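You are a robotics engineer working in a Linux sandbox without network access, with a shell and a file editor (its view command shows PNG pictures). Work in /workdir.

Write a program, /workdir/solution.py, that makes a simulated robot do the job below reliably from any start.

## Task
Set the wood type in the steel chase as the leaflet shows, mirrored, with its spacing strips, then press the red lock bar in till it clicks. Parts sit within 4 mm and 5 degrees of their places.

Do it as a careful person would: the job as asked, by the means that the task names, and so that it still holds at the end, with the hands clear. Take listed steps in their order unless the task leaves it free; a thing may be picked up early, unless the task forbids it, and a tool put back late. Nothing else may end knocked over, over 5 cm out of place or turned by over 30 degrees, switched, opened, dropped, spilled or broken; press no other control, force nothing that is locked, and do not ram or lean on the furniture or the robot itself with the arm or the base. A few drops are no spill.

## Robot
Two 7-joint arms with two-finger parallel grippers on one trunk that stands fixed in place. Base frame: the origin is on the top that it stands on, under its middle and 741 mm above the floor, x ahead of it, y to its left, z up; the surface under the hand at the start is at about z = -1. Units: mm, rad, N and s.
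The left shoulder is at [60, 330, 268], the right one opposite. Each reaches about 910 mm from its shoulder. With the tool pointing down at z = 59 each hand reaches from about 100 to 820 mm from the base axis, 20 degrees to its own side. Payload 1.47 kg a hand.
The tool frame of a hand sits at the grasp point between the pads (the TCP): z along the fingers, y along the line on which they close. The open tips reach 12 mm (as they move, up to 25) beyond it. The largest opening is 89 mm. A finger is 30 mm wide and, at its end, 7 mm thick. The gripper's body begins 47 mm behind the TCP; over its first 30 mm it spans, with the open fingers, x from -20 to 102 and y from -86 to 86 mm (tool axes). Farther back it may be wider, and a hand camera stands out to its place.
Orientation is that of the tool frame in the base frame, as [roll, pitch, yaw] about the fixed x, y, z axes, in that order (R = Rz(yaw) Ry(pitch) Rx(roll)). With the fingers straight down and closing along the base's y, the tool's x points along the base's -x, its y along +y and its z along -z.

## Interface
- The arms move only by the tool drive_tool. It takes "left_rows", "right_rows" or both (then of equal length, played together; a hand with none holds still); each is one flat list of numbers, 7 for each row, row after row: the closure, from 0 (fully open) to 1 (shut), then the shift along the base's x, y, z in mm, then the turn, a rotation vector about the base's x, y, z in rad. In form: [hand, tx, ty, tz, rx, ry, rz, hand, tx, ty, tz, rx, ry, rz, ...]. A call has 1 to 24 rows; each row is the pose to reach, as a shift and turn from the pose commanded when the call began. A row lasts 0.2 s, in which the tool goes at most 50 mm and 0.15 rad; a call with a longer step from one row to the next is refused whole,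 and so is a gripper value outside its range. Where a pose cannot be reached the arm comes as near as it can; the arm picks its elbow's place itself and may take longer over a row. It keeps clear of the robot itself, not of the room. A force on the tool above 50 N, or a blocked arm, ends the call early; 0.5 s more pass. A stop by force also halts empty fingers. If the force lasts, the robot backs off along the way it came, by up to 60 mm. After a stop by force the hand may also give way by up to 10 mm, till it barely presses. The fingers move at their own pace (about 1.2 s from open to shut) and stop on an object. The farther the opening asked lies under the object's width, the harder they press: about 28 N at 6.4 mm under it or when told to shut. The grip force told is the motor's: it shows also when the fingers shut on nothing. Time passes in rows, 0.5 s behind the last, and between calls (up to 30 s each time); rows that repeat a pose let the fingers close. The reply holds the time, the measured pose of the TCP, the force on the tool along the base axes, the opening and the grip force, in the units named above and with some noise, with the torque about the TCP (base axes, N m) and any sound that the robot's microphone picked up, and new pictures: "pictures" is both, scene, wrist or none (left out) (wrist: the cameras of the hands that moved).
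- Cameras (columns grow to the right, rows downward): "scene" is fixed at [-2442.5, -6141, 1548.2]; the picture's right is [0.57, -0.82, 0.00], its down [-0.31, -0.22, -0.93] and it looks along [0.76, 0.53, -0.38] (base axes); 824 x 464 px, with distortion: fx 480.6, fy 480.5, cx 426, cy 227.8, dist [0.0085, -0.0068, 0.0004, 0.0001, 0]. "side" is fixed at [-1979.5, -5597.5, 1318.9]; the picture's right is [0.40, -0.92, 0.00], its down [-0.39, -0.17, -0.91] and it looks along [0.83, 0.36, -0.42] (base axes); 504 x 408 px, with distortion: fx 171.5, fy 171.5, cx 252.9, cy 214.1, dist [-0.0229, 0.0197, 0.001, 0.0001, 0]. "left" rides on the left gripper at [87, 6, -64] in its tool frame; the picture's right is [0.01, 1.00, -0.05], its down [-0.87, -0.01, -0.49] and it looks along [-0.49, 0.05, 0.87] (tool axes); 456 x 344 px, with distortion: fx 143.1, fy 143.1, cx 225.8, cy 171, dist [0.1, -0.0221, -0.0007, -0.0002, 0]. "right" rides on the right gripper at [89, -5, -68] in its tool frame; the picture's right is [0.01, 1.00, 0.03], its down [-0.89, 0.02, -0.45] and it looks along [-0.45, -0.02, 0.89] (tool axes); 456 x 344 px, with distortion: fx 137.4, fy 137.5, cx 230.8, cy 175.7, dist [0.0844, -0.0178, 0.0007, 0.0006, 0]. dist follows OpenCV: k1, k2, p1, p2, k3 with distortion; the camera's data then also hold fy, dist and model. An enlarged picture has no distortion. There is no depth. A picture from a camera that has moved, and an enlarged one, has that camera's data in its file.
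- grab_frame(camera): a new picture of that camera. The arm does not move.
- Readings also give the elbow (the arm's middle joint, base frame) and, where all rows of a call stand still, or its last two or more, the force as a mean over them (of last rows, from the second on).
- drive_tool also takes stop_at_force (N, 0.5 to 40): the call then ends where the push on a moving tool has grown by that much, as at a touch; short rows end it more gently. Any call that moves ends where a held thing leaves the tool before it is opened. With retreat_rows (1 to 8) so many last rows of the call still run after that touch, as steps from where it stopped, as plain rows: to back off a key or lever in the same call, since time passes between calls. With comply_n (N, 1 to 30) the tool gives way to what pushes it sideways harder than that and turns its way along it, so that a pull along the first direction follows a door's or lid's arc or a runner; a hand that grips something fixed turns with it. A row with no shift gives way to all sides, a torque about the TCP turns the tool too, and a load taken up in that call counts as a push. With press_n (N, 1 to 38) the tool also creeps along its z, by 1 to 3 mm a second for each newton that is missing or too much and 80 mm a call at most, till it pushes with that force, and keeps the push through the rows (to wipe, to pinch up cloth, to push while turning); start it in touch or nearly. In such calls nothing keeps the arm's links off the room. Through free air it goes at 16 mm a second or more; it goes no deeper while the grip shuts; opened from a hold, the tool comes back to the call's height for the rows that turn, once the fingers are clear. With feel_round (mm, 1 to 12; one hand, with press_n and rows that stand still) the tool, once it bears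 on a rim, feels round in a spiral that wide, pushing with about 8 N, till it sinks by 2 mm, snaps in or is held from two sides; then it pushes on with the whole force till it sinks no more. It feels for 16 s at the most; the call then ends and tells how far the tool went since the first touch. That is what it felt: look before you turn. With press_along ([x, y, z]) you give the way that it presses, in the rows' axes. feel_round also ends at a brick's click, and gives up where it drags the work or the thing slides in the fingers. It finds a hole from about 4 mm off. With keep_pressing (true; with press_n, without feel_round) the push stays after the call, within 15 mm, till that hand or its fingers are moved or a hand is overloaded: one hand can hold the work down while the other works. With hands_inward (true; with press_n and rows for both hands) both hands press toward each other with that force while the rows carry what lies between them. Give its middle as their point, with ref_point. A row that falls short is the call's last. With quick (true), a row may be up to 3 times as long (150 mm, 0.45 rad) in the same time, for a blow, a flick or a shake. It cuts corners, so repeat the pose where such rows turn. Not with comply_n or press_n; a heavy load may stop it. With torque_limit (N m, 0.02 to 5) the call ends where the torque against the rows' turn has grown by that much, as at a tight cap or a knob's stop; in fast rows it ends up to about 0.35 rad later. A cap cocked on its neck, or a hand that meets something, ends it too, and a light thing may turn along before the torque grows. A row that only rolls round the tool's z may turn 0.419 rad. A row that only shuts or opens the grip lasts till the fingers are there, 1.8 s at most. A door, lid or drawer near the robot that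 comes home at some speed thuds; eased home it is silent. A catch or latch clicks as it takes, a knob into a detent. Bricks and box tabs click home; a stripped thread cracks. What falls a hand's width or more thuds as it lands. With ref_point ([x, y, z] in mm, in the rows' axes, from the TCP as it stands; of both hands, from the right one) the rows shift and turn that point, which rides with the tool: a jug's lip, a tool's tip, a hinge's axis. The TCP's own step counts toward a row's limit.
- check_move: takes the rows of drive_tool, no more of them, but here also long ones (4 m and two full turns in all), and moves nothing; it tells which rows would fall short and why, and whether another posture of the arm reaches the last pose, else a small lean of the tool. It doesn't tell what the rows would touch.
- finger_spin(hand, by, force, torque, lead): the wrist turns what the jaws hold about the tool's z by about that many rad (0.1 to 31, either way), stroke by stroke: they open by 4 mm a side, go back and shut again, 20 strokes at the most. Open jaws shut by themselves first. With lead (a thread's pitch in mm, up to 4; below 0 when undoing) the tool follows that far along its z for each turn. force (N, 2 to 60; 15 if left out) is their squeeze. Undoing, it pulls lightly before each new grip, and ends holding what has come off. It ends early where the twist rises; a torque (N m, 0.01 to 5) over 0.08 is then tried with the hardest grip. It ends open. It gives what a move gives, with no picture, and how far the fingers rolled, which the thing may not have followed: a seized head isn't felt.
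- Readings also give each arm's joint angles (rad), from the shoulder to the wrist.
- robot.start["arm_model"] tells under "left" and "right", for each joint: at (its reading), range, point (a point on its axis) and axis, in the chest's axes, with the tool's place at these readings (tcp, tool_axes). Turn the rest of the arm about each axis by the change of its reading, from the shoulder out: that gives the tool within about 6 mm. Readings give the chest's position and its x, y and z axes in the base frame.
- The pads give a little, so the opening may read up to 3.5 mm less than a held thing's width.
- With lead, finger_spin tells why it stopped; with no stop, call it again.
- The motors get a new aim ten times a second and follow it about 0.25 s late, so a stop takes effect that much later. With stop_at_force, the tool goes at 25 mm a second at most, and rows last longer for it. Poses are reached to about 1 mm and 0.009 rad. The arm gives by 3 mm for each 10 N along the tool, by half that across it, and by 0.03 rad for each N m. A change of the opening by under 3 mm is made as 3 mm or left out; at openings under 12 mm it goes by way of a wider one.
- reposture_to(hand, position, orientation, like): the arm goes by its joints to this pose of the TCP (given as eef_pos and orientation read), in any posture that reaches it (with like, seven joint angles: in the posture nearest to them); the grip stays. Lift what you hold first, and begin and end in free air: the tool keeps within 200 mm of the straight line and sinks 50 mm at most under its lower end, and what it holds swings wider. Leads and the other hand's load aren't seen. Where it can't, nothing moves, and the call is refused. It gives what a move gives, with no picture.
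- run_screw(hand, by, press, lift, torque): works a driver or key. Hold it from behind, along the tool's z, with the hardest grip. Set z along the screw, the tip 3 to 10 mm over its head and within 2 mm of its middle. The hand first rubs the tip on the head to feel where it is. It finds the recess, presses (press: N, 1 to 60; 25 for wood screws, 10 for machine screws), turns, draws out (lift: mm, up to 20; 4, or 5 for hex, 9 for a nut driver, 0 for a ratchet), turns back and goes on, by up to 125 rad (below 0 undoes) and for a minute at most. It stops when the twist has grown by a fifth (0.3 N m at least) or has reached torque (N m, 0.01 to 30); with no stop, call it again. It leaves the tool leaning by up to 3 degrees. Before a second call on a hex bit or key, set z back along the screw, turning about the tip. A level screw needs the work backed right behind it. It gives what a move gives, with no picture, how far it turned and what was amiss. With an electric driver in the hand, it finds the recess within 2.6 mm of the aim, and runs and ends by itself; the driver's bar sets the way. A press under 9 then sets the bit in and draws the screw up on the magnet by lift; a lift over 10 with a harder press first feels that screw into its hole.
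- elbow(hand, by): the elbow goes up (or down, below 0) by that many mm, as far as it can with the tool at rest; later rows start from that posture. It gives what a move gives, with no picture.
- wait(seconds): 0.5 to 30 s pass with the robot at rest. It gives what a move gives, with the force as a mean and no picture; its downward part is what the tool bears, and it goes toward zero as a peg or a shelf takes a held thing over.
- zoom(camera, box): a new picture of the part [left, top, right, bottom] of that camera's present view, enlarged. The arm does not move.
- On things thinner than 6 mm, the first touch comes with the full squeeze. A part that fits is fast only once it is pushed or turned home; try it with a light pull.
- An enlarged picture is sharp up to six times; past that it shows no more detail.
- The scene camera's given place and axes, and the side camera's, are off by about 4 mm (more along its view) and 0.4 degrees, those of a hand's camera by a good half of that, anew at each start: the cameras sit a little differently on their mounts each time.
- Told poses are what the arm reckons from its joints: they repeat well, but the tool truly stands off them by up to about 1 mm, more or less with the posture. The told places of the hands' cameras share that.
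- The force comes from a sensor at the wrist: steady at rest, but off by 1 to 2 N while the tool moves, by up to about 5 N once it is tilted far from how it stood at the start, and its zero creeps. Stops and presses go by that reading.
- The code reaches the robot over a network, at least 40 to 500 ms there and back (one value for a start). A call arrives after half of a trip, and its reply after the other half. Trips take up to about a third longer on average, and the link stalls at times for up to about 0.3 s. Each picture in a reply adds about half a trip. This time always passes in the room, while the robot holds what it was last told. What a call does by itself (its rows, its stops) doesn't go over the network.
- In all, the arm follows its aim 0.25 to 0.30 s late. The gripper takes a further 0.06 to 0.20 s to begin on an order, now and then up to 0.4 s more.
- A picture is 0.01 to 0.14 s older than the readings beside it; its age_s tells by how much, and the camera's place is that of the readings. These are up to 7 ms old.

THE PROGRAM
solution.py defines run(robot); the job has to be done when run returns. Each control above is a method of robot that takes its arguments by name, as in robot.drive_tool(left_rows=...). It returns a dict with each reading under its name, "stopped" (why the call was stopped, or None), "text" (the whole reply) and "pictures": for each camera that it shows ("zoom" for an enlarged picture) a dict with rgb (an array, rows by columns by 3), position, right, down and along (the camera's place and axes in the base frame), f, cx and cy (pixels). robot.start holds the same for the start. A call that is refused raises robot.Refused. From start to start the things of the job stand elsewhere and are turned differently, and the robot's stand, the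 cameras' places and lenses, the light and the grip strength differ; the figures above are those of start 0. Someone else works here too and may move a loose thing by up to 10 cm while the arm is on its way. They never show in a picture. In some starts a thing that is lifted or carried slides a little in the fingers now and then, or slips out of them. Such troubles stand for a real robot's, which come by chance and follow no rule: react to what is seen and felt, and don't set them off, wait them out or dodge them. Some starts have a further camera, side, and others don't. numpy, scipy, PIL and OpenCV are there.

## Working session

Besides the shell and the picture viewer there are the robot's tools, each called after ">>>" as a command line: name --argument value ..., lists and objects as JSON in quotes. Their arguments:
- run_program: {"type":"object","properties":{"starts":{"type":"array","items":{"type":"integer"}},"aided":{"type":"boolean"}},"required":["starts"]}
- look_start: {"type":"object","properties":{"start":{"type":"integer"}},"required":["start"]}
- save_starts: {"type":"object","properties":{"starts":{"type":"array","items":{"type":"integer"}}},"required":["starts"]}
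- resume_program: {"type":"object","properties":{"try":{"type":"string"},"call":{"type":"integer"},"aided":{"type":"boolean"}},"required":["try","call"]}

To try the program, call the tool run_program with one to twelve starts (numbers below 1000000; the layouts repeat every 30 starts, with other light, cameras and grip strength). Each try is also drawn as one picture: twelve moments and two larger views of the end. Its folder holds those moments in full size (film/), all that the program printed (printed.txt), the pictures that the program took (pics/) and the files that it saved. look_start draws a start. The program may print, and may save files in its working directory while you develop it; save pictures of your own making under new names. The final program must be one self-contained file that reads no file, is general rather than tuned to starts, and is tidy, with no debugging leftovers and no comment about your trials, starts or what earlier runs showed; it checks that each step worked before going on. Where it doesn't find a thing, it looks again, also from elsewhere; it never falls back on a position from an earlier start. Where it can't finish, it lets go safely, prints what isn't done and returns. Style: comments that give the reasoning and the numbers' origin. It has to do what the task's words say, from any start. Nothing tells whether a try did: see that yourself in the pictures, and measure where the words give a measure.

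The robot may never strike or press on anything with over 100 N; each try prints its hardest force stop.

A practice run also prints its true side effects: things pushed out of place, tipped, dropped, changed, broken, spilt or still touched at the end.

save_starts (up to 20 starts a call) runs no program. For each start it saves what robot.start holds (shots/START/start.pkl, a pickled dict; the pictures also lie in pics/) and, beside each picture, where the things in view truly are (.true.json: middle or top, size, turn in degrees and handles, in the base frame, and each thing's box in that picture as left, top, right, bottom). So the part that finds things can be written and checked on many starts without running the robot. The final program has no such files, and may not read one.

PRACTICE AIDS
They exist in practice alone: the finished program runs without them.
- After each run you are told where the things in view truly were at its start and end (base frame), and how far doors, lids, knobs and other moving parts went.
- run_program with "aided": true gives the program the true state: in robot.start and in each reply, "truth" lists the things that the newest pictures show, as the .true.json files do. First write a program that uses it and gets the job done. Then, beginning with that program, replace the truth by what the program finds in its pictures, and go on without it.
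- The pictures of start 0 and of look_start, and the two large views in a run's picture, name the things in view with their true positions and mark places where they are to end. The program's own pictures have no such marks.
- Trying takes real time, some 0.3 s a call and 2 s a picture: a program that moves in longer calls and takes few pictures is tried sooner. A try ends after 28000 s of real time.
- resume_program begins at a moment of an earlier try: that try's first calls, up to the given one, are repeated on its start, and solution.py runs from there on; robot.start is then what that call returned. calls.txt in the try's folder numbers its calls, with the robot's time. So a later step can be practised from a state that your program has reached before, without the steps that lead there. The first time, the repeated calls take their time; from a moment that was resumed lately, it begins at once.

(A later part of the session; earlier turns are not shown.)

```bash
cd /workdir && ls && ls dev && cat dev/spy.py && cat src/60_job.py
```

```text
dev
pics
runs
shots
solution.py
src
start0
view
base.py
build.sh
collect.py
collect2.py
data.py
e1.py
e2.py
e3.py
k0.py
kin.py
lg
lib0.py
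m1.py
m2.py
maps.pkl
mis.py
mont.py
plot.py
show.py
spy.py
stitch.py
sub.py
t10.py
t11.py
t12.py
t13.py
t14.py
t15.py
t16.py
t17.py
t18.py
t19.py
t3.py
t4.py
t5.py
t6.py
t7.py
t8.py
t9.py
trace.py
trace2.py


# ---------------- development wrapper: logs every call and fit, never feeds truth to the job
import pickle, time, traceback, sys
np.set_printoptions(suppress=True, precision=2, linewidth=220)
LOGF = open('log.txt', 'w'); TRUTH = {}; STATE = dict(n=0, t=0, job=None, depth=0); KEEP = []
def log(*a):
    print(f"[{STATE['n']:3d} {STATE['t']:5.0f}]" + ' ' * STATE['depth'], *a, file=LOGF, flush=True)
def kname(t):
    n = t['name']
    if 'letter' in n: return n[-1].upper()
    for k, v in (('star', 'star'), ('green', 'green strip'), ('brown', 'brown strip'), ('lock', 'lock bar'), ('chase', 'chase'), ('leaflet', 'leaflet'), ('tin', 'tin'), ('proof', 'proof pad')):
        if k in n: return v
def six(m): return f"{m[:3, 3]} {np.round(rotvec(m) * 1000)}"
class Spy:
    def __init__(s, r): s.r = r; s.start = r.start; s.Refused = r.Refused
    def __getattr__(s, n):
        def f(**k):
            STATE['n'] += 1
            try: rep = getattr(s.r, n)(**k)
            except s.r.Refused as e:
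                log('  REFUSED', n, np.array(k.get('position', [])), e); raise
            STATE['t'] = rep.get('t', STATE['t'])
            if rep.get('truth') and n == 'zoom': TRUTH['now'] = rep['truth']
            if n != 'zoom':
                h = k.get('hand') or ('left' if 'left_rows' in k else 'right' if 'right_rows' in k else STATE['job'].busy.name)
                extra = ' '.join(f'{a}: {b}' for a, b in rep.items() if not a.startswith(('left', 'right', 'chest', 'head')) and a not in ('t', 'text', 'pictures', 'truth', 'stops so far') and b)
                if 'stopped' in extra: extra = rep['stopped'].split(';')[0] + ' '.join(f' {a}: {b}' for a, b in rep.items() if 'sound' in a or 'heard' in a)
                for junk in ('stopped: ', ' (left hand)', ' (right hand)', ' on the tool changed by as much as was asked'): extra = extra.replace(junk, '')
                log('  .', n[:5], h[0], len(k.get(h + '_rows', [])) // 7, np.array(rep[h + '_eef_pos']), 'F', np.array(rep[h + '_ft_force']), 'gap', rep[h + '_finger_gap'], extra or '')
            return rep
        return f
def wrap_method(cls, name, after=None):
    old = getattr(cls, name)
    def new(self, *a, **k):
        if not after: log(name, *[getattr(x, 'name', '') for x in a]); STATE['depth'] += 1
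        t0 = time.process_time()
        try: r = old(self, *a, **k)
        except (Trouble, GiveUp) as e:
            log('TROUBLE', name, e); raise
        finally:
            if not after: STATE['depth'] -= 1
        if after: after(self, r, *a)
        return r
    setattr(cls, name, new)
FITS = []
_fit = Fit.__init__
HELD = [0]
_look = Arm.look_at
def _look_new(self, p): HELD[0] = 0; return _look(self, p)
Arm.look_at = _look_new
def _fit_new(self, *a, **k): _fit(self, *a, **k); FITS.append(self); HELD[0] += 1; del FITS[:-60]
Fit.__init__ = _fit_new
def vs_truth(name, where):
    L = [t for t in TRUTH.get('now', []) if kname(t) == name]
    if not L: return ''
    c = apply(where, [0, 0, KINDS[name].size[2] / 2]); t = min(L, key=lambda t: norm(c - t['centre'])); f = 2 * np.pi / KINDS[name].period
    return f"err {c - t['centre']} {np.degrees(wrap((yaw_of(where) - np.radians(t['yaw']) - np.pi / 2 * (name == 'green strip')) * f) / f):.1f}deg tilt {t['tilt']}"
def fit_text(where):
    f = min(FITS, key=lambda f: np.abs(f.where - where)[:3, 3].max()); return f"score {f.score:.2f} weak {f.weakest:.2f} seen {f.seen:.2f}"
def after_sight(self, r, arm, thing, *a):
    slot = next((s for s in self.slots if s.part is thing), None)
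    log('sight', arm.name[0], thing.name, six(thing.where), fit_text(thing.where), vs_truth(thing.name, thing.where),
        'MISFIT ' + str(np.array(self.misfit(slot)) * [1, 1, 1, 57.3, 57.3]) if slot and apart(thing.where, self.chase.where) < 110 else '')
def after_held(self, r, arm):
    log('held', arm.held.name, 'tips', apply(inv(arm.hold), [0, 0, tip_reach(arm.gap)]), 'axis', inv(arm.hold)[:2, 2] * 1000, f'yaw {inv(arm.hold)[1, 0] * 1000:.0f}', fit_text(max(FITS[-HELD[0]:], key=lambda f: f.evidence).where), vs_truth(arm.held.name, arm.tool @ arm.hold))
def after_inspect(self, r, thing, place):
    f = LASTM[0]
    log('inspected', thing.name, r, six(thing.where) if thing.where is not None else 'NONE', f'lean {lean_of(f.where):.2f} score {f.score:.2f} ev {f.evidence} seen {f.seen:.2f}', vs_truth(thing.name, f.where))
LASTM = [None]
wrap_method(Bench, 'measure', lambda s, r, *a: LASTM.__setitem__(0, r))
wrap_method(Bench, 'inspect', after_inspect)
wrap_method(Job, 'review', lambda s, r: log('REVIEWED', *[f'{x.name[0]}{s.misfit(x)[0]:+.1f}{s.misfit(x)[1]:+.1f}' for x in s.filled()]))
wrap_method(Bench, 'sight', after_sight); wrap_method(Bench, 'sight_held', after_held)
wrap_method(Bench, 'calibrate', lambda s, r, arm: log('CAL', arm.name, 'table', round(arm.table, 2), six(arm.mount_error)))
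wrap_method(Bench, 'recognise', lambda s, r, *a: log('recognised; missing', [t.name for t in s.things if t.where is None]))
wrap_method(Job, 'choose_grip', lambda s, r, *a: log('grip', r[0].name, 'tilt', round(lean_of(r[1].tool @ DOWN), 2), 'width', r[1].width, 'gap', r[1].gap, np.array(r[1].tips)))
_round = Bench.look_round
def _round_new(self, place):
    pics = _round(self, place)
    pickle.dump(dict(place=place, n=STATE['n'], arm=self.busy.name, count=len(pics), table=self.busy.table, error=self.busy.mount_error, gap=self.busy.gap, truth=TRUTH.get('now'),
                     wheres=[t.where if t is not self.busy.held else None for t in self.things], slots=[(self.things.index(x.part) if x.part else None, x.offset) for x in self.slots]), open(f"round{STATE['n']}.pkl", 'wb'))
    return pics
Bench.look_round = _round_new
for n in ('search', 'survey', 'park', 'inspect'): wrap_method(Bench, n)
for n in ('pick', 'set_in', 'set_aside', 'push_home', 'lock', 'review', 'stand_down'): wrap_method(Job, n)
_init = Job.__init__
def _init_new(self, robot): pickle.dump({k: ({c: p for c, p in v.items() if c in ('left', 'right')} if k == 'pictures' else v) for k, v in robot.start.items()}, open('start.pkl', 'wb')); STATE['job'] = self; _init(self, robot)
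Job.__init__ = _init_new
_run = run
_print = print
def print(*a, **k):
    if 'file' in k: return _print(*a, **k)
    if str(a[0]).startswith('Trying'): log('PRINT', *a); RETRY.append(a[0][14:].replace('the ', '').replace(' out of fingers', '').replace('had to be looked for', 'sought'))
    else: _print(*[str(x)[:70] if 'Giving' in str(x) else x for x in a])
RETRY = []
def run(robot):
    t0 = time.time()
    try: _run(Spy(robot))
    except Exception: log(traceback.format_exc()); print('CRASH', traceback.format_exc()[-300:])
    log('real', round(time.time() - t0), 'cpu', round(time.process_time()))
    print(*[f'{k}x{len(list(g))}'.replace('x1', '') for k, g in itertools.groupby(RETRY)][:14])
    print('set', sum(s.offset is not None for s in STATE['job'].slots), 'real', round(time.time() - t0), 'cpu', round(time.process_time()))


# --------------------------------------------------------------------------------------
# The job
# --------------------------------------------------------------------------------------

RELEASE = 7.0  # how far the fingers open in the chase; more would push on the type


class Grip:
    """A way to take a part: the tool's pose in the part's frame, the width gripped and the
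    opening before. tips is the middle between the fingertips, at the height of their
    lowest corner."""

    def __init__(self, tips, width, turn, tilt=0.0, slack=13):
        self.tips, self.width, self.gap = tips, width, width + slack
        self.awkwardness = 1.2 * abs(tilt) + abs(tips[0]) / 100
        self.tool = (raised(pose(*tips, rz=turn), PAD_HALF * abs(np.sin(tilt)))
                     @ pose(ry=tilt) @ DOWN @ pose(z=-tip_reach(width - 2)))


def setting_grips(kind):
    """The grips with which a part can go into the chase. Those that lean, or are off the
    middle, are for a chase that stands close to the robot."""
    if kind.name in TYPE:  # above the strips, and not past the side that meets the last letter
        places, y, z, width, slack = [max(0, PAD_HALF + 1.5 - kind.size[0] / 2)], 0, 13.5, 42, 13
    elif kind.name == "lock bar":  # so high on its handle that the fingers' backs clear the type
        places, y, z, width, slack = [0], -4, 15, 12, 8
    else:
        places, y, z, width, slack = [0, -45, 45], 0, 3, 20, 13
    for way, turn in ((1, 0), (-1, np.pi)):
        yield from (Grip((x, y, z), width, turn, 0, slack) for x in places)
        # A leaning pad grips with its lower corner, which is 9 mm off its middle.
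        yield from (Grip((-9 * np.sign(tilt) * way, y, min(z, 13.5)), width, turn, tilt, slack)
                    for tilt in (-0.8, -0.5, 0.5, 0.8))


def fetching_grips(kind):
    """Grips to bring a part out from where no setting grip can take it: leaning ones for
    the robot's foot or for type on its side, narrow, high and offset ones for a crowd."""
    length, depth, _ = kind.size
    if kind.name in TYPE:
        sides = [((depth, length)[quarter % 2], quarter * np.pi / 2) for quarter in range(4)]
        leaning, upright = [(0, 0, 6)], [(x, 0, z) for x in (0, -8, 8) for z in (6, 14.5)]
    else:
        sides = [(depth, 0), (depth, np.pi)]
        leaning, upright = [(x, 0, 3) for x in (0, -35, 35)], [(x, 0, 3) for x in range(-45, 46, 15)]
    return ([Grip(tips, *side, tilt) for side in sides for tips in leaning for tilt in np.arange(-7, 6) * 0.15]
            + [Grip(apply(pose(rz=side[1]), tips), *side, slack=6) for side in sides for tips in upright])


class Job(Bench):
    # Taking and laying down.

    def room_at_slot(self, arm, slot, tool, width):
        """The room for the hand at a slot, with the tool at this pose on the part. The chase
        and the parts don't count: the fingers are meant to come close to them."""
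        way = self.way_in(slot)
        tools = [self.chase.where @ at @ tool for at in (raised(way[0], -26), way[-1])]
        return self.room_at(arm, tools, width + RELEASE, [self.chase, *self.parts]).min()

    def setters(self, slot):
        """The best arms and grips for putting a part into its slot, each with a cost."""
        options = [(self.room_at_slot(arm, slot, grip.tool, grip.width), arm, grip)
                   for arm in self.arms for grip in setting_grips(KINDS[slot.name])]
        options = [(grip.awkwardness - room, arm, grip) for room, arm, grip in options if room > TIGHT]
        least = min((cost for cost, *_ in options), default=0)
        return [option for option in options if option[0] < least + 0.4]

    def room_for_taking(self, arm, slot, grip, places):
        """On the lock bar's handle the fingers just fit beside the set type."""
        but = [slot.part, *(other.part for other in self.filled() if slot.name == "lock bar")]
        return self.room_at(arm, [place @ grip.tool for place in places], grip.gap, but)

    def choose_grip(self, slot):
        """An arm and a grip that can also set the part, or else ones that can fetch it."""
        part, options = slot.part, []
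        for cost, arm, grip in self.setters(slot):
            room = self.room_for_taking(arm, slot, grip, [part.where])[0]
            if room > TIGHT:
                cost += apart(part.where, pose(*arm.shoulder)) / 2000 + 0.2 * (arm is not self.busy)
                options.append((cost - room, arm, grip))
        if not options:
            for gap, grips in itertools.groupby(fetching_grips(part.kind), key=lambda grip: grip.gap):
                grips = list(grips)
                tools = [part.where @ grip.tool for grip in grips]
                options += [(lean_of(tool @ DOWN) + norm(grip.tips[:2]) / 120 + grip.tips[2] / 40 - room, arm, grip)
                            for arm in self.arms
                            for grip, tool, room in zip(grips, tools, self.room_at(arm, tools, gap)) if room > TIGHT]
        if options:
            return min(options, key=lambda option: option[0])[1:]
        # The map may be out of date, or every grip may have failed by bad luck.
        for arm in self.arms:
            arm.mishaps.clear()
        self.search(part, part.where)
        raise Trouble(f"no hand can get at the {part.name}")

    def pick(self, slot):
        part = slot.part
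        arm, grip = self.choose_grip(slot)
        planned, trusted = part.where @ grip.tool, part.confirmed
        if grip.gap < arm.gap:
            arm.set_gap(grip.gap)
        self.travel(arm, way_up(planned)[1])
        arm.set_gap(grip.gap)
        self.sight(arm, part)
        tool = part.where @ grip.tool
        rooms = self.room_at(arm, [tool, planned], grip.gap)
        if angle_between(tool, planned) > 0.5 or rooms[0] < min(TIGHT, rooms[1]) - 0.1:
            raise Trouble(f"the {part.name} lies otherwise than it seemed")
        back, above = way_up(tool)
        if arm.drive(raised(above, -8), back, tool, step=DESCENT, stop_at_force=6)["stopped"]:
            arm.mishaps.append(tool)
            arm.drive(back, above, step=12)
            raise Trouble(f"the fingers met something on the way down to the {part.name}")
        arm.set_gap(grip.width - 8)  # the full squeeze
        if abs(arm.gap - grip.width + 1) > 3.5:
            self.let_go(arm, max(grip.gap, arm.gap + 6))
            raise Trouble(f"the fingers missed the {part.name}")
        arm.held, arm.hold = part, inv(grip.tool)
        if not self.sight_held(arm) and not (trusted or part.is_confirmed()):
            arm.held = None
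            self.let_go(arm, grip.gap)
            self.search_again(part)
        arm.drive(back, above, step=12)

    def let_go(self, arm, gap):
        if arm.held:
            arm.held.where = arm.tool @ arm.hold
        arm.held = None
        arm.set_gap(gap)
        arm.drive(*way_up(arm.aim), step=12)

    def free_places(self, part):
        """Poses for a part on the bare table, the handiest first. Only what lies between
        other things is sure to be table."""
        known = [thing.where[:2, 3] for thing in self.lying()] + [arm.shoulder[:2] for arm in self.arms]
        hull = cv2.convexHull(np.float32(known))
        places = [pose(x, y, self.busy.table, rz=turn * np.pi / 4)
                  for x in range(100, 600, 25) for y in range(-600, 601, 25) for turn in range(8)
                  if cv2.pointPolygonTest(hull, (x, y), True) > 20]
        points = np.array([apply(place, part.balls()[:, :3]) for place in places])
        free = np.min([box_distance(points, solid).min(1) for solid in self.solids() + self.feet()], 0) - 4
        costs = [apart(place, self.busy.aim) + apart(place, self.chase.where) / 2 - 8 * min(space, 40)
                 for place, space in zip(places, free)]
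        return [places[i] for i in np.argsort(costs) if free[i] > 12]

    def set_aside(self, arm):
        """Lay the held part where a hand can take it with a grip for setting it."""
        slot = next(slot for slot in self.slots if slot.part is arm.held)
        places, setters = self.free_places(arm.held), self.setters(slot)
        place, best = None, 0
        for some in (places[i:i + 60] for i in range(0, min(len(places), 1500), 60)):
            here = self.room_at(arm, [raised(at, 2) @ inv(arm.hold) for at in some], arm.gap + 12)
            then = np.max([np.full(len(some), 0.01)]
                          + [self.room_for_taking(other, slot, grip, some) for _, other, grip in setters], 0)
            rooms = np.minimum(here, then).clip(None, 0.55) * (here > TIGHT)
            if rooms.max() > best:
                place, best = some[rooms.argmax()], rooms.max()
            if best > 0.5:
                break
        if place is None:
            raise GiveUp(f"there is no free place for the {slot.name}")
        self.travel(arm, raised(place, HOVER) @ inv(arm.hold))
        self.sight_held(arm)
        tool = place @ inv(arm.hold)
        arm.drive(raised(tool, HOVER - 8), raised(tool, 1), step=DESCENT, stop_at_force=5)
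        if arm.tool[2, 3] > tool[2, 3] + 8:
            arm.mishaps += [tool] * 2
            arm.drive(raised(tool, HOVER), step=12)
            self.recognise(self.look_round(place))
            raise Trouble(f"something lay where the {slot.name} was to be laid down")
        self.let_go(arm, arm.gap + 12)

    # Setting.

    def way_in(self, slot):
        """The poses, in the chase's frame, through which a part goes in. The play is hardly
        more than the arm's scatter, so a part comes down clear of its neighbours and then
        slides up to them; where it fills a gap, it finds one side first."""
        def at(x, y, z):
            return pose(x, y, z) @ slot.seat

        over = RIM - BED + 2
        if slot.name in TYPE and not slot.ends_row:
            return [at(3, -3, 27), at(3, -3, 2), at(-0.6, 0.6, 2), at(-0.3, 0.3, 1)]
        if slot.name in TYPE:  # rubbing on the last letter does no harm, but the wall would stop it
            return [at(4, -3, 27), at(4, -3, over), at(-0.8, -3, over), at(0.4, -3, over),
                    at(0.4, -3, 2), at(0.9, 0.6, 2), at(0.9, 0.3, 1)]

        # Long parts go in with one end dipped, strips with room for a finger beside them.
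        length = KINDS[slot.name].size[0]
        play, lane = {"green strip": (1, at(20, 0, 0)), "brown strip": (2, at(0, -20, 0)),
                      "lock bar": (2, at(0, -1, 0))}[slot.name]

        def dipped(clear, z, slope, y=0.0):
            return lane @ pose(clear - (length + play) / 2, y, z, ry=-slope) @ pose(length / 2)

        way = [dipped(4, 8, 0.06), dipped(-0.8, 8, 0.06), dipped(-0.8, 8, 0), dipped(play / 2, 8, 0)]
        if slot.name == "lock bar":  # it passes the type first, and rests 1.5 mm high on its catch
            return [dipped(4, 27, 0.06, -3), dipped(4, over, 0.06, -3), dipped(4, over, 0.06, 1.5),
                    dipped(4, over, 0.06), *way, dipped(play / 2, 2.5, 0)]
        return [dipped(4, 27, 0.06), *way, dipped(play / 2, 1, 0)]

    def can_set(self, arm, slot):
        """Whether the part sits in the fingers so that they fit into the chase with it."""
        tool = inv(arm.hold)
        pad = apply(tool, [(x, 0, tip_reach(arm.gap) - back) for x in range(-15, 16, 5) for back in (0, 4, 8)])
        fits = arm.held is slot.part and lean_of(tool @ DOWN) < 0.92 and abs(tool[1, 1]) > 0.9
        if slot.name in TYPE:
            fits &= pad[:, 2].min() > 11 and all(pad[pad[:, 2] < 22, 0] > -slot.part.kind.size[0] / 2 - 1)
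        elif slot.name == "lock bar":
            fits &= pad[:, 2].min() > 10
        return fits and self.room_at_slot(arm, slot, tool, arm.gap) > TIGHT / 2

    def set_in(self, arm, slot):
        way = self.way_in(slot)
        above = raised(way[0], HOVER - way[0][2, 3])
        self.travel(arm, self.chase.where @ above @ inv(arm.hold))
        self.sight(arm, self.chase)
        self.sight_held(arm)
        if not self.can_set(arm, slot):
            raise Trouble(f"the {slot.name} slid in the fingers")
        above, *tools = (self.chase.where @ at @ inv(arm.hold) for at in (above, *way))
        arm.drive(*tools, step=DESCENT, stop_at_force=14)
        if arm.tool[2, 3] > tools[-1][2, 3] + 5:
            arm.drive(raised(arm.aim, above[2, 3] - arm.aim[2, 3]), step=8)
            slot.catches += 1
            if slot.catches % 2 == 0:
                self.review()
            raise Trouble(f"the {slot.name} caught on something")
        self.let_go(arm, arm.gap + RELEASE)

    def misfit(self, slot):
        """How a part lies off its seat: its shift along the chase's axes, its turn and its lean."""
        seen = inv(self.chase.where) @ slot.part.where
        folds = 2 * np.pi / slot.part.kind.period
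        return *(seen - slot.seat)[:3, 3], wrap((yaw_of(seen) - yaw_of(slot.seat)) * folds) / folds, lean_of(seen)

    def remedy(self, slot):
        """What a measured part still needs; None if it is within the 2 mm of play and 3 degrees
        of its seat, which leaves room to the 4 mm and 5 degrees that are asked for."""
        x, y, z, turn, lean = self.misfit(slot)
        if not (-4 < x < 28 and -28 < y < 4) or abs(z) > 3.5 or abs(turn) > 0.2 or lean > 0.04:
            return self.pick
        if slot.name == "lock bar":
            return self.pick if max(x, -y) > 4 else None
        return self.push_home if x > 2.2 or y < -2.2 or abs(turn) > 0.055 else None

    def poke(self, tips, length=0.0):
        """Bring shut fingers above a pose of their tips in the chase's frame, and look at the
        chase. Where room is short the hand leans, but never toward that pose's y, which is
        the way it will push for some length. Returns the arm, and its tool's pose in the chase's frame."""
        tools = [tips @ pose(0, 0, 7 * np.sin(back), back, side) @ pose(-PAD_HALF * np.sign(side), 0, tip_reach(0))
                 @ pose(rz=turn) @ DOWN for back in (0, 0.4) for side in (0, -0.45, 0.45) for turn in (0, np.pi)]
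        options = []
        for arm in self.arms:
            rooms = np.min([self.room_at(arm, self.chase.where @ pose(*tips[:3, 1] * far) @ tools, 0,
                                         [self.chase, *self.parts]) for far in (0, length)], 0)
            options += [(min(2 * room, 1) + 0.2 * (arm is self.busy) - lean_of(tool @ DOWN)
                         - 0.03 * angle_between(arm.aim, self.chase.where @ tool), arm, tool)
                        for tool, room in zip(tools, rooms)]
        _, arm, tool = max(options, key=lambda option: option[0])
        arm.set_gap(0)
        self.travel(arm, self.chase.where @ raised(tool, HOVER))
        self.sight(arm, self.chase)
        return arm, tool

    def push_home(self, slot):
        """Push a part that lies on the bed to the left or to the top, whichever is farther."""
        x, y, *_ = self.misfit(slot)
        leftward = x > -y if slot.name in TYPE and not slot.ends_row else slot.name == "green strip"
        axis, way = (0, np.array([-1, 0, 0])) if leftward else (1, np.array([0, 1, 0]))
        lies = inv(self.chase.where) @ slot.part.where
        back, home = (min(apply(where, slot.part.corners()) @ way) for where in (lies, slot.seat))
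        tips = pose(*lies[:2, 3], RIM + 2.5 if slot.name in TYPE else BED + 6, rz=(np.pi / 2, 0)[axis])
        tips[axis, 3] = (back - 11) * way[axis]  # a finger is 7 thick, and comes down 4 clear
        length = home - back + 4
        arm, tool = self.poke(tips, length)

        def along(length, height=0):
            return self.chase.where @ pose(*way * length + [0, 0, height]) @ tool

        if not arm.drive(along(0, HOVER - 8), along(0), step=DESCENT, stop_at_force=6)["stopped"]:
            if not arm.drive(along(length - 2), step=DESCENT, stop_at_force=6)["stopped"]:
                arm.drive(along(length + 4), step=FEELING, stop_at_force=6)
            length = min(length, (inv(self.chase.where) @ arm.tool - tool)[:3, 3] @ way)
            arm.drive(along(length - 4), step=5)
            slot.part.where = self.chase.where @ pose(*way * max(length - 4, 0)) @ lies
        arm.drive(raised(arm.aim, HOVER + 10))

    def advance(self, slot):
        """Do the next thing that a slot needs. True once its part is seen on its seat."""
        arm, part = self.holder(), slot.part
        if arm and self.can_set(arm, slot):
            self.set_in(arm, slot)
        elif arm:
            self.set_aside(arm)
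        elif part.where is None:
            self.search(part, self.busy.aim)
        elif apart(part.where, self.chase.where @ slot.seat) > 40:
            self.pick(slot)
        else:
            if apart(self.busy.aim, part.where) > 45:
                arm = self.viewer(part.where)
                self.hover_near(arm, part.where, 110, np.clip(arm.polar(arm.aim)[3], -2.1, 2.1))
            self.sight(self.busy, self.chase)
            self.sight(self.busy, part)
            remedy = self.remedy(slot)
            if remedy:
                remedy(slot)
            else:
                slot.offset = inv(self.chase.where @ slot.seat) @ part.where
        return slot.offset is not None

    def fill(self, slot):
        if slot.part is None:  # of two like parts, the nearer one
            taken = [other.part for other in self.slots]
            slot.part = min((part for part in self.parts if part.name == slot.name and part not in taken),
                            key=lambda part: np.inf if part.where is None else apart(part.where, self.chase.where))
        self.insist(partial(self.advance, slot), 30, f"the {slot.name} could not be set")

    def review(self):
        """Measure all that is set once more, and put right what has shifted. The last part
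        comes first, since pushing it takes the others along."""
        pictures = self.look_round(self.chase.where)
        fit = self.measure(pictures, self.chase, [self.chase.where], reaches=(2.5, 1.5, 1))
        if fit.score < 0.6:
            self.search(self.chase, self.chase.where)
            raise Trouble("the chase had to be looked for")
        self.put(self.chase, fit.where)
        shifted = []
        for slot in self.filled():
            fit = self.measure(pictures, slot.part, [slot.part.where])
            if slot.name in TYPE and fit.seen > 0.5:  # strips show little between the type
                slot.part.where = fit.where
                slot.offset = inv(self.chase.where @ slot.seat) @ fit.where
                if fit.score < 0.6 or self.remedy(slot):
                    slot.offset = None
                    shifted.append(slot)
        for slot in reversed(shifted):
            self.fill(slot)

    def lock(self):
        """Press on the lock bar's handle with shut fingers. True once the click was heard."""
        slot = self.slots[-1]
        arm, tool = self.poke(slot.seat @ pose(*slot.offset[:2, 3]) @ pose(0, -4, 21))
        tool = self.chase.where @ tool
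        if not arm.drive(raised(tool, HOVER - 8), raised(tool, 6), step=DESCENT, stop_at_force=6)["stopped"]:
            arm.drive(raised(tool, -3), step=FEELING, stop_at_force=3)
            if arm.tool[2, 3] > tool[2, 3] - 2:
                arm.drive(*[arm.aim] * 15, press_n=38, press_along=[0, 0, -1])  # a catch takes up to about 35 N
                if not arm.clicked:
                    arm.drive(raised(arm.aim, -GIVE * (45 - arm.force[2])), step=FEELING)
        arm.drive(raised(tool, HOVER), step=8)
        return any(arm.clicked for arm in self.arms)

    # The whole.

    def insist(self, step, tries, failure):
        """Repeat a step till it doesn't return False or run into trouble."""
        for _ in range(tries):
            try:
                if step() is not False:
                    return
            except (Trouble, self.robot.Refused) as trouble:
                print(f"Trying again: {trouble}.")
        raise GiveUp(failure)

    def make_ready(self):
        """Take both hands up and to their sides, and find everything."""
        for arm in self.arms:
            arm.drive(raised(arm.aim, max(ALOFT - arm.aim[2, 3], 0)), step=45)
        for arm in sorted(self.arms, key=lambda arm: -arm.side * arm.aim[1, 3]):
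            self.park(arm)
        self.survey()
        if any(thing.where is None for thing in self.things):
            self.survey(300, -np.pi / 2)
        return self.chase.where is not None

    def work(self):
        self.insist(self.make_ready, 3, "the chase is nowhere to be seen")
        for arm in self.arms[::-1]:
            self.insist(partial(self.calibrate, arm), 5, f"the {arm.name} camera could not be calibrated")
        for thing in self.lying():
            thing.where[2, 3] = self.busy.table
        for slot in self.slots[:-1]:
            self.fill(slot)
        self.insist(self.review, 3, "the forme could not be checked")
        self.fill(self.slots[-1])
        self.insist(self.lock, 4, "the lock bar did not click")

    def stand_down(self):
        """Lay down what is held, if need be right where it is, and take the hands clear."""
        arm = self.holder()
        if arm and self.chase.where is not None:
            with suppress(Trouble, GiveUp):
                self.set_aside(arm)
        if arm and arm.held:
            with suppress(Trouble):
                height = apply(arm.tool @ arm.hold, arm.held.corners())[:, 2].min() - arm.table
                arm.drive(raised(arm.aim, -height), step=DESCENT, stop_at_force=4)
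                self.let_go(arm, arm.gap + RELEASE)
        if self.busy:
            with suppress(Trouble):
                self.park(self.busy)


def run(robot):
    job = Job(robot)
    try:
        job.work()
        print("The forme is set, and the lock bar has clicked.")
    except GiveUp as reason:
        undone = [f"set the {slot.name}" for slot in job.slots if slot.offset is None] + ["lock the forme"]
        print(f"Giving up: {reason}. Still to do: {', '.join(undone)}.")
    finally:
        job.stand_down()
```

```bash
cd /workdir && cat src/50_bench.py
```

```text
# --------------------------------------------------------------------------------------
# The bench: what lies where, and ways for the arms between it all
# --------------------------------------------------------------------------------------

HOVER = 42.0  # a lifted part clears set type (27 high), and falls softly if it slips
ALOFT = 345.0  # the fingers clear the leaflet (265 high)
TIGHT = 0.2  # the least share of a comfortable distance that still counts as clear
# The camera post between the arms: foot, neck, plate and pole.
POST = [drum(pose(), 57, 58), drum(pose(), 38, 90), box(pose(), (-85, -26, 85), (70, 26, 108), 15),
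        box(pose(), (-90, -22, 100), (22, 22, 800), 20)]


def way_up(tool, height=HOVER):
    """Two poses by which the tool rises: back along its fingers, then straight up."""
    back = tool @ pose(z=-min(height, 25))
    return back, raised(back, tool[2, 3] + height - back[2, 3])


class Bench:
    def __init__(self, robot):
        self.robot = robot
        self.arms = [Arm(robot, "left"), Arm(robot, "right")]
        self.busy = None  # the arm that is over the table; the other one waits at its side
        self.slots = list(leaflet_steps())
        self.chase = Thing("chase")
        self.parts = [Thing(slot.name) for slot in self.slots]
        self.things = [self.chase, *self.parts, *map(Thing, BYSTANDERS)]

    def lying(self, *but):
        """The things whose place is known and that no hand holds."""
        return [thing for thing in self.things if thing.where is not None and thing not in but
                and all(arm.held is not thing for arm in self.arms)]

    def filled(self):
        return [slot for slot in self.slots if slot.offset is not None]

    def holder(self):
        return next((arm for arm in self.arms if arm.held), None)

    def solids(self, *but):
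        return [solid for thing in self.lying(*but) for solid in thing.solids()]

    def feet(self):
        """The robot's own fixed parts: the post, and each arm's flange, column and plug."""
        solids = list(POST)
        for arm in self.arms:
            foot = pose(*arm.shoulder[:2])
            solids += [drum(foot, 63, 14), drum(foot, 58, 220), box(foot, (-105, -30, 0), (0, 30, 55))]
        return solids

    def room(self, arm, joints, in_hand, but=()):
        """For each posture, the least distance to anything as a share of what is comfortable:
        30 mm from what is tall, 15 from the robot, 8 from low things and 5 from the table."""
        centres, radii = arm.balls(joints, in_hand)
        other = self.arms[arm is self.arms[0]]
        other_centres, other_radii = other.balls(other.joints[None], hand_balls(other.gap)[:7])

        def between(a, a_radii, b, b_radii):
            return (norm(a[:, :, None] - b[:, None], axis=-1) - a_radii[:, None] - b_radii).min((1, 2))

        shares = [between(centres, radii, other_centres, other_radii) / 30,
                  between(centres[:, 10:], radii[10:], centres[:, :5], radii[:5]) / 15,
                  (centres[..., 2] - radii - arm.table).min(1) / 5]
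        # The robot often refuses to bring a hand within 45 mm of the other arm's column.
        obstacles = [(solid, 15) for solid in self.feet()] + [(drum(pose(*other.shoulder[:2]), 62, 360), 45)]
        obstacles += [(solid, 30 if thing.kind.size[2] > 40 else 8)
                      for thing in self.lying(*but) for solid in thing.solids()]
        shares += [(box_distance(centres[:, 5:], solid) - radii[5:]).min(1) / comfort for solid, comfort in obstacles]
        return np.min(shares, 0)

    def room_at(self, arm, tools, gap, but=(), hover=HOVER):
        """For each tool pose, the room on the way down to it: -1 if it is out of reach, and
        less for each mishap at a like pose, so that another one is tried."""
        tools = np.array(tools)
        joints, good = arm.solve([(tool, *way_up(tool, hover)) for tool in tools])
        good = good.reshape(-1, 3).all(1) & (tools[:, 2, 2] < -0.4)
        result = np.full(len(tools), -1.0)
        if good.any():
            joints = joints[good.repeat(3)]
            rooms = np.minimum(self.room(arm, joints, hand_balls(gap), but), arm.ease(joints))
            result[good] = rooms.reshape(-1, 3).min(1).clip(None, 1)
        for mishap in arm.mishaps:
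            unlike = norm((tools - mishap)[:, :2, 3], axis=1) / 60 + norm(rotvec(inv(mishap) @ tools), axis=1) / 0.5
            result *= np.where(unlike < 1, 0.6, 1)
        return result

    def routes(self, arm, goal):
        """Clear ways to a pose as lists of stations, the best first: straight there, or
        higher, or along another circle round the shoulder, or round a corner near an end."""
        in_hand = hand_balls(arm.gap)
        if arm.held:
            load = arm.held.balls()
            in_hand = np.vstack([in_hand, np.c_[apply(arm.hold, load[:, :3]), load[:, 3]]])
        start, end = arm.polar(arm.aim), arm.polar(goal)
        top = max(start[2], end[2])
        detours = [[np.r_[at[0], radius or at[1], height, at[3:]] for at in (start, end)]
                   for height in np.unique(np.clip([top, top + 50, top + 150, ALOFT], 0, max(top, ALOFT)))
                   for radius in (None, 250, 330, 450)]
        detours += [[arm.polar(pose(*shift) @ at)] for at in (arm.aim, goal) for shift in ring(8, 110)]
        found = []
        for detour in [[], *detours]:
            tools = arm.stations([start, *detour, end])
            joints, good = arm.solve(tools)
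            if not good.all():
                continue
            joints = np.vstack([arm.joints, joints])
            # About how far the hand goes for a radian of each joint; check every 15 mm.
            lengths = norm(np.diff(joints, axis=0) * [600, 500, 300, 400, 200, 250, 100], axis=1)
            room = self.room(arm, np.vstack([np.linspace(a, b, int(length / 15) + 2) for a, b, length
                                             in zip(joints, joints[1:], lengths)]), in_hand)
            if room.min() >= min(TIGHT, room[0] - 0.05):
                found.append((lengths.sum() + 300 * np.maximum(1 - room, 0).sum(), tools))
                if room.min() >= 1 and not detour:
                    yield found.pop()[1]
        yield from (tools for _, tools in sorted(found, key=lambda route: route[0]))

    def go(self, arm, goal):
        """Take an arm to a pose. The robot refuses a move that would meet itself; then
        another way is tried."""
        if apply(arm.aim, (0, 0, tip_reach(arm.gap)))[2] < arm.table + 35:  # left low by some trouble
            arm.drive(*way_up(arm.aim), step=8)
        for refusals in range(3):
            tools = next(itertools.islice(self.routes(arm, goal), refusals, None), None)
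            if tools is None:
                break
            try:
                for tool in tools:
                    arm.reposture(tool)
                return
            except self.robot.Refused:
                continue
        arm.mishaps += [goal] * 2
        raise Trouble(f"the {arm.name} arm has no clear way")

    def park(self, arm):
        self.go(arm, arm.from_polar(arm.side * 1.9, 380, ALOFT, arm.side * np.pi / 2))

    def travel(self, arm, goal):
        if self.busy not in (arm, None):
            self.park(self.busy)
        self.busy = arm
        self.go(arm, goal)

    # Looking for things.

    def overview(self, arm):
        """The view between the camera's plumb line and the fingers, in two halves."""
        return Picture([arm.zoom((left, -0.62), (left + 1.1, 0.24)) for left in (-1.05, -0.05)], arm)

    def survey(self, radius=380, spin=np.pi / 2):
        """Look from an arc round each shoulder; that covers all that the arms can reach."""
        pictures = []
        for arm in self.arms:
            for bearing in np.linspace(1.9, -1.1, 7):
                tool = arm.from_polar(arm.side * bearing, radius, ALOFT, arm.side * spin)
                try:
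                    self.travel(arm, tool)
                except Trouble:
                    continue
                pictures.append(self.overview(arm))
        self.recognise(pictures)

    def hover_near(self, arm, place, height, spin):
        """Go to the clear pose at this height that is nearest to being above a place."""
        bearing, radius = arm.polar(pose(*place[:2, 3], height) @ DOWN)[:2]
        tools = [arm.from_polar(bearing + turn, np.clip(radius + out, 240, 660), arm.table + height, spin)
                 for turn in np.linspace(-0.45, 0.45, 7) for out in range(-160, 81, 40)]
        costs = [apart(tool, place) - 300 * room
                 for tool, room in zip(tools, self.room_at(arm, tools, arm.gap, hover=0))]
        self.travel(arm, tools[np.argmin(costs)])

    def viewer(self, place):
        """The arm that is best placed to look at a place; changing arms takes time."""
        return self.holder() or min(self.arms, key=lambda arm: abs(apart(place, pose(*arm.shoulder)) - 430)
                                    + 200 * (arm is not self.busy))

    def look_round(self, place):
        """Views of a place from three sides; from lower down if a held part could fall."""
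        arm, pictures = self.viewer(place), []
        for spin in sorted((-2.1, 0, 2.1), reverse=bool(arm.polar(arm.aim)[3] > 0)):
            with suppress(Trouble):
                self.hover_near(arm, place, 110 if arm.held else 170, spin)
                pictures.append(self.overview(arm))
        if not pictures:
            raise Trouble("no hand could get a view")
        return pictures

    def recognise(self, pictures):
        """Find the missing things in pictures, and those that are plainly no longer where
        they lay. The chase's band and the lock bar pass for a strip as well, so they claim
        their places first; else the best evidence does."""
        for thing in self.lying(self.chase, *(slot.part for slot in self.filled())):
            fits = [Fit([picture], thing.kind.outline, thing.where, blockers=self.blockers(thing), glare=True)
                    for picture in pictures]
            if thing.kind.size[2] < 40 and max(f.seen for f in fits) > 0.8 and max(f.score for f in fits) < 0.3:
                thing.where = None
        missing = [thing for thing in self.things if thing.where is None]
        level = np.mean([picture.arm.table for picture in pictures])
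        found = [(name != "chase", name != "lock bar", -evidence, name, where)
                 for name in sorted({thing.name for thing in missing})
                 for evidence, where in sightings(pictures, KINDS[name], level) if evidence > 0.5]
        for *_, name, where in sorted(found, key=lambda entry: entry[:3]):
            thing = next((thing for thing in missing if thing.name == name and thing.where is None), None)
            if thing and all(apart(where @ thing.kind.key_middle, other.where @ other.kind.key_middle) > 19
                             for other in self.lying() if other is not self.chase or thing.kind.size[0] > 100):
                self.put(thing, where)

    def put(self, thing, where):
        """Note a thing's pose; what is set in the chase goes with it."""
        thing.where = where
        if thing is self.chase:
            for slot in self.filled():
                slot.part.where = where @ slot.seat @ slot.offset

    def in_chase(self, thing, where):
        return thing in self.parts and all(np.abs(inv(self.chase.where) @ where)[:2, 3] < (90, 75))

    def settled(self, thing, where):
        """A pose that is nearly flat on the table or on the bed, put exactly there."""
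        if thing.name.endswith("strip") and lean_of(where) > np.pi / 2:  # either face may be up
            where = where @ pose(z=thing.kind.size[2], rx=np.pi)
        level = self.chase.where[2, 3] + BED if self.in_chase(thing, where) else self.busy.table
        if np.abs(apply(where, thing.corners())[:, 2] - thing.corners()[:, 2] - level).max() > 4.5:
            return where
        return pose(*(where @ thing.kind.middle)[:2, 3], level, rz=yaw_of(where))

    def outline_of(self, thing, where):
        """What shows well of a thing. The bed mirrors the sides of type and its neighbours
        are wood too, so there its face counts alone. What is set helps to place the chase."""
        if thing is self.chase:
            return np.concatenate([thing.kind.outline] + [moved(slot.part.kind.first, slot.seat @ slot.offset)
                                                          for slot in self.filled() if slot.name != "brown strip"])
        flat_type = thing.name in TYPE and lean_of(where) < 0.2
        return thing.kind.first if flat_type and self.in_chase(thing, where) else thing.kind.outline

    def measure(self, pictures, thing, guesses, spread=(5, 5, 0.7, 0.003, 0.003, 0.1), reaches=(5, 3, 1.5, 1)):
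        """The best fit of a thing in close pictures."""
        blockers = self.blockers(thing)
        return max((Fit(pictures, self.outline_of(thing, guess), guess, spread, reaches, blockers, glare=True)
                    for guess in guesses), key=lambda fit: fit.evidence)

    def inspect(self, thing, place):
        """Look for a thing round a place; a part may lie any way up, and on other things.
        True if it is found in the middle of the views."""
        pictures = self.look_round(place)
        kind, table = thing.kind, self.busy.table
        guesses = [pose(*place[:2, 3], table, rz=yaw_of(place))]
        for height in (0,) if thing is self.chase else (2, 14, 26):
            guesses += sum(likely_places(pictures, kind, table + height, 4), [])
        if thing is not self.chase:
            solids = [box(pose(), (-2000, -2000, -200), (2000, 2000, table))]
            solids += [solid for solid in self.solids(thing) if box_distance(place[:3, 3], solid) < 300]
            guesses = likely_poses(pictures, kind, guesses, guesses[0], solids)
            guesses = [guess for guess in guesses
                       if min(box_distance((guess @ kind.middle)[:3, 3], solid) for solid in solids) > 0]
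        thing.where = None
        if guesses:
            fit = self.measure(pictures, thing, guesses, (5, 5, 5, 0.1, 0.1, 0.1), (4, 2.5, 1.5, 1))
            if fit.score > 0.6 and fit.evidence > 15:
                self.put(thing, self.settled(thing, fit.where))
        central = thing.where is not None and apart(thing.where, place) < 70
        self.recognise(pictures)
        return central

    def search(self, thing, near):
        """Look for a lost thing round a place, all over the table, and farther round."""
        close, *farther = (partial(self.inspect, thing, pose(*shift) @ near) for shift in ((0, 0), *ring(4, 100)))
        thing.where = None
        for look in (close, self.survey, *farther, partial(self.survey, 300, -np.pi / 2)):
            with suppress(Trouble):
                if not look() and thing.where is not None:
                    self.inspect(thing, thing.where)
            if thing.where is not None:
                return
        raise GiveUp(f"the {thing.name} is nowhere to be seen")

    def blockers(self, thing):
        """What may hide a thing's outline: nothing flat, but the chase's walls its own band."""
        solids = self.feet() + self.solids(thing is not self.chase and thing)
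        for arm in self.arms:
            if arm.held not in (None, thing):
                arm.held.where = arm.tool @ arm.hold
                solids += arm.held.solids()
        return [solid for solid in solids if solid[1][2] > BED]

    def sight(self, arm, thing):
        """Measure a thing from where the hand is, and return the picture. If it doesn't show
        there, it is searched for, and the step has to begin again."""
        kind, last = thing.kind, self.settled(thing, thing.where)
        self.put(thing, last)
        outline = self.outline_of(thing, last)
        picture = arm.look_at(apply(last, outline["point"] + 14 * outline["faces"][:, 0]))
        fit = self.measure([picture], thing, [last], reaches=(2.5, 1.5, 1))
        if fit.score < 0.9 or fit.weakest < 0.7:
            places = sum(likely_places([picture], kind, last[2, 3], 3), [last])
            near = (max(15, kind.size[0] / 2), 15)  # a strip that has moved lengthwise still half fits
            wider = self.measure([picture], thing, [at for at in places if all(np.abs(inv(last) @ at)[:2, 3] < near)])
            if wider.evidence > fit.evidence + 8:
                fit = wider
        if fit.score > 0.7:
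            turns = round(wrap(yaw_of(last) - yaw_of(fit.where)) / kind.period)
            self.put(thing, fit.where @ pose(rz=turns * kind.period))
        elif not thing.is_confirmed():
            self.search_again(thing)
        return picture

    def search_again(self, thing):
        """Search for a thing that one view didn't show. If it is there after all, that view
        was at fault, and the next like it is not to hold the work up."""
        last = thing.where
        self.search(thing, last)
        thing.confirmed = apart(thing.where, last) < 3
        raise Trouble(f"the {thing.name} had to be looked for")

    def sight_held(self, arm):
        """Measure how a part sits in the fingers; it can slide and swivel between the pads.
        True if it shows there; of a strip, the end has to show as well as the sides."""
        part, pads = arm.held, arm.tool @ pose(z=tip_reach(arm.gap) - 5)
        hold = inv(pads) @ arm.tool @ arm.hold
        picture = arm.look_at(apply(pads @ hold, part.corners(10)))
        fits = []
        for swivel in np.array([0, -1, 1, -2, 2]) * 14 / part.kind.size.max():
            fits.append(Fit([picture], moved(part.kind.outline, hold), pads @ pose(ry=swivel),
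                            (4, 2, 3, 0.01, 0.1, 0.02), (5, 3, 1.5, 1), glare=True))
            if fits[-1].score > 0.9:
                break
        fit = max(fits, key=lambda fit: fit.evidence)
        if fit.score > 0.6:
            arm.hold = inv(arm.tool) @ fit.where @ hold
        return fit.score > 0.6 and (fit.weakest > 0.3 or not part.name.endswith("strip"))

    def calibrate(self, arm):
        """A camera sits a few mm off its told place. Feel the height of the chase's bed, and
        find the error of the mount with which views from all round agree about the chase."""
        pictures = []
        for spin, height in ((2.3, 150), (0.8, 70), (-0.8, 150), (-2.3, 70)):
            self.hover_near(arm, self.chase.where @ pose(y=-35), height, arm.side * spin)
            pictures.append(self.sight(arm, self.chase))

        tools = [self.chase.where @ pose(x, y, BED + 13 + tip_reach(0), rz=turn) @ DOWN
                 for x in (0, -55, 55) for y in (0, -40, 40) for turn in np.arange(4) * np.pi / 2]
        tool = tools[np.argmax(self.room_at(arm, tools, 0))]
        arm.set_gap(0)
        self.travel(arm, raised(tool, HOVER))
        pictures.append(self.sight(arm, self.chase))
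        touched = (arm.drive(tool, step=DESCENT, stop_at_force=5)["stopped"]
                   or arm.drive(raised(tool, -26), step=FEELING, stop_at_force=3)["stopped"])
        arm.read(self.robot.wait(seconds=0.5))
        table = arm.tool[2, 3] - tip_reach(0) - BED
        arm.drive(raised(tool, HOVER))

        guess = pose(*self.chase.where[:2, 3], table, rz=yaw_of(self.chase.where))

        def chase_as_told(x):
            return [picture.camera @ inv(picture.camera @ pose(*x[6:])) @ guess @ pose(*x[:6]) for picture in pictures]

        spread = (5, 5, 0.01, 0, 0, 0.05, 2.5, 2.5, 4, 0.004, 0.004, 0.004)
        x, edges = adjust(pictures, self.chase.kind.outline, chase_as_told, spread, (10, 6, 4, 3, 2))
        misses = [np.median(np.abs(e.misses(where))) for e, where in zip(edges, chase_as_told(x))]
        if not touched or not max(misses) < 1.2:
            raise Trouble(f"the {arm.name} camera's views of the chase don't agree")
        arm.table, arm.mount_error = table, arm.mount_error @ pose(*x[6:])
        self.put(self.chase, guess @ pose(*x[:6]))
```

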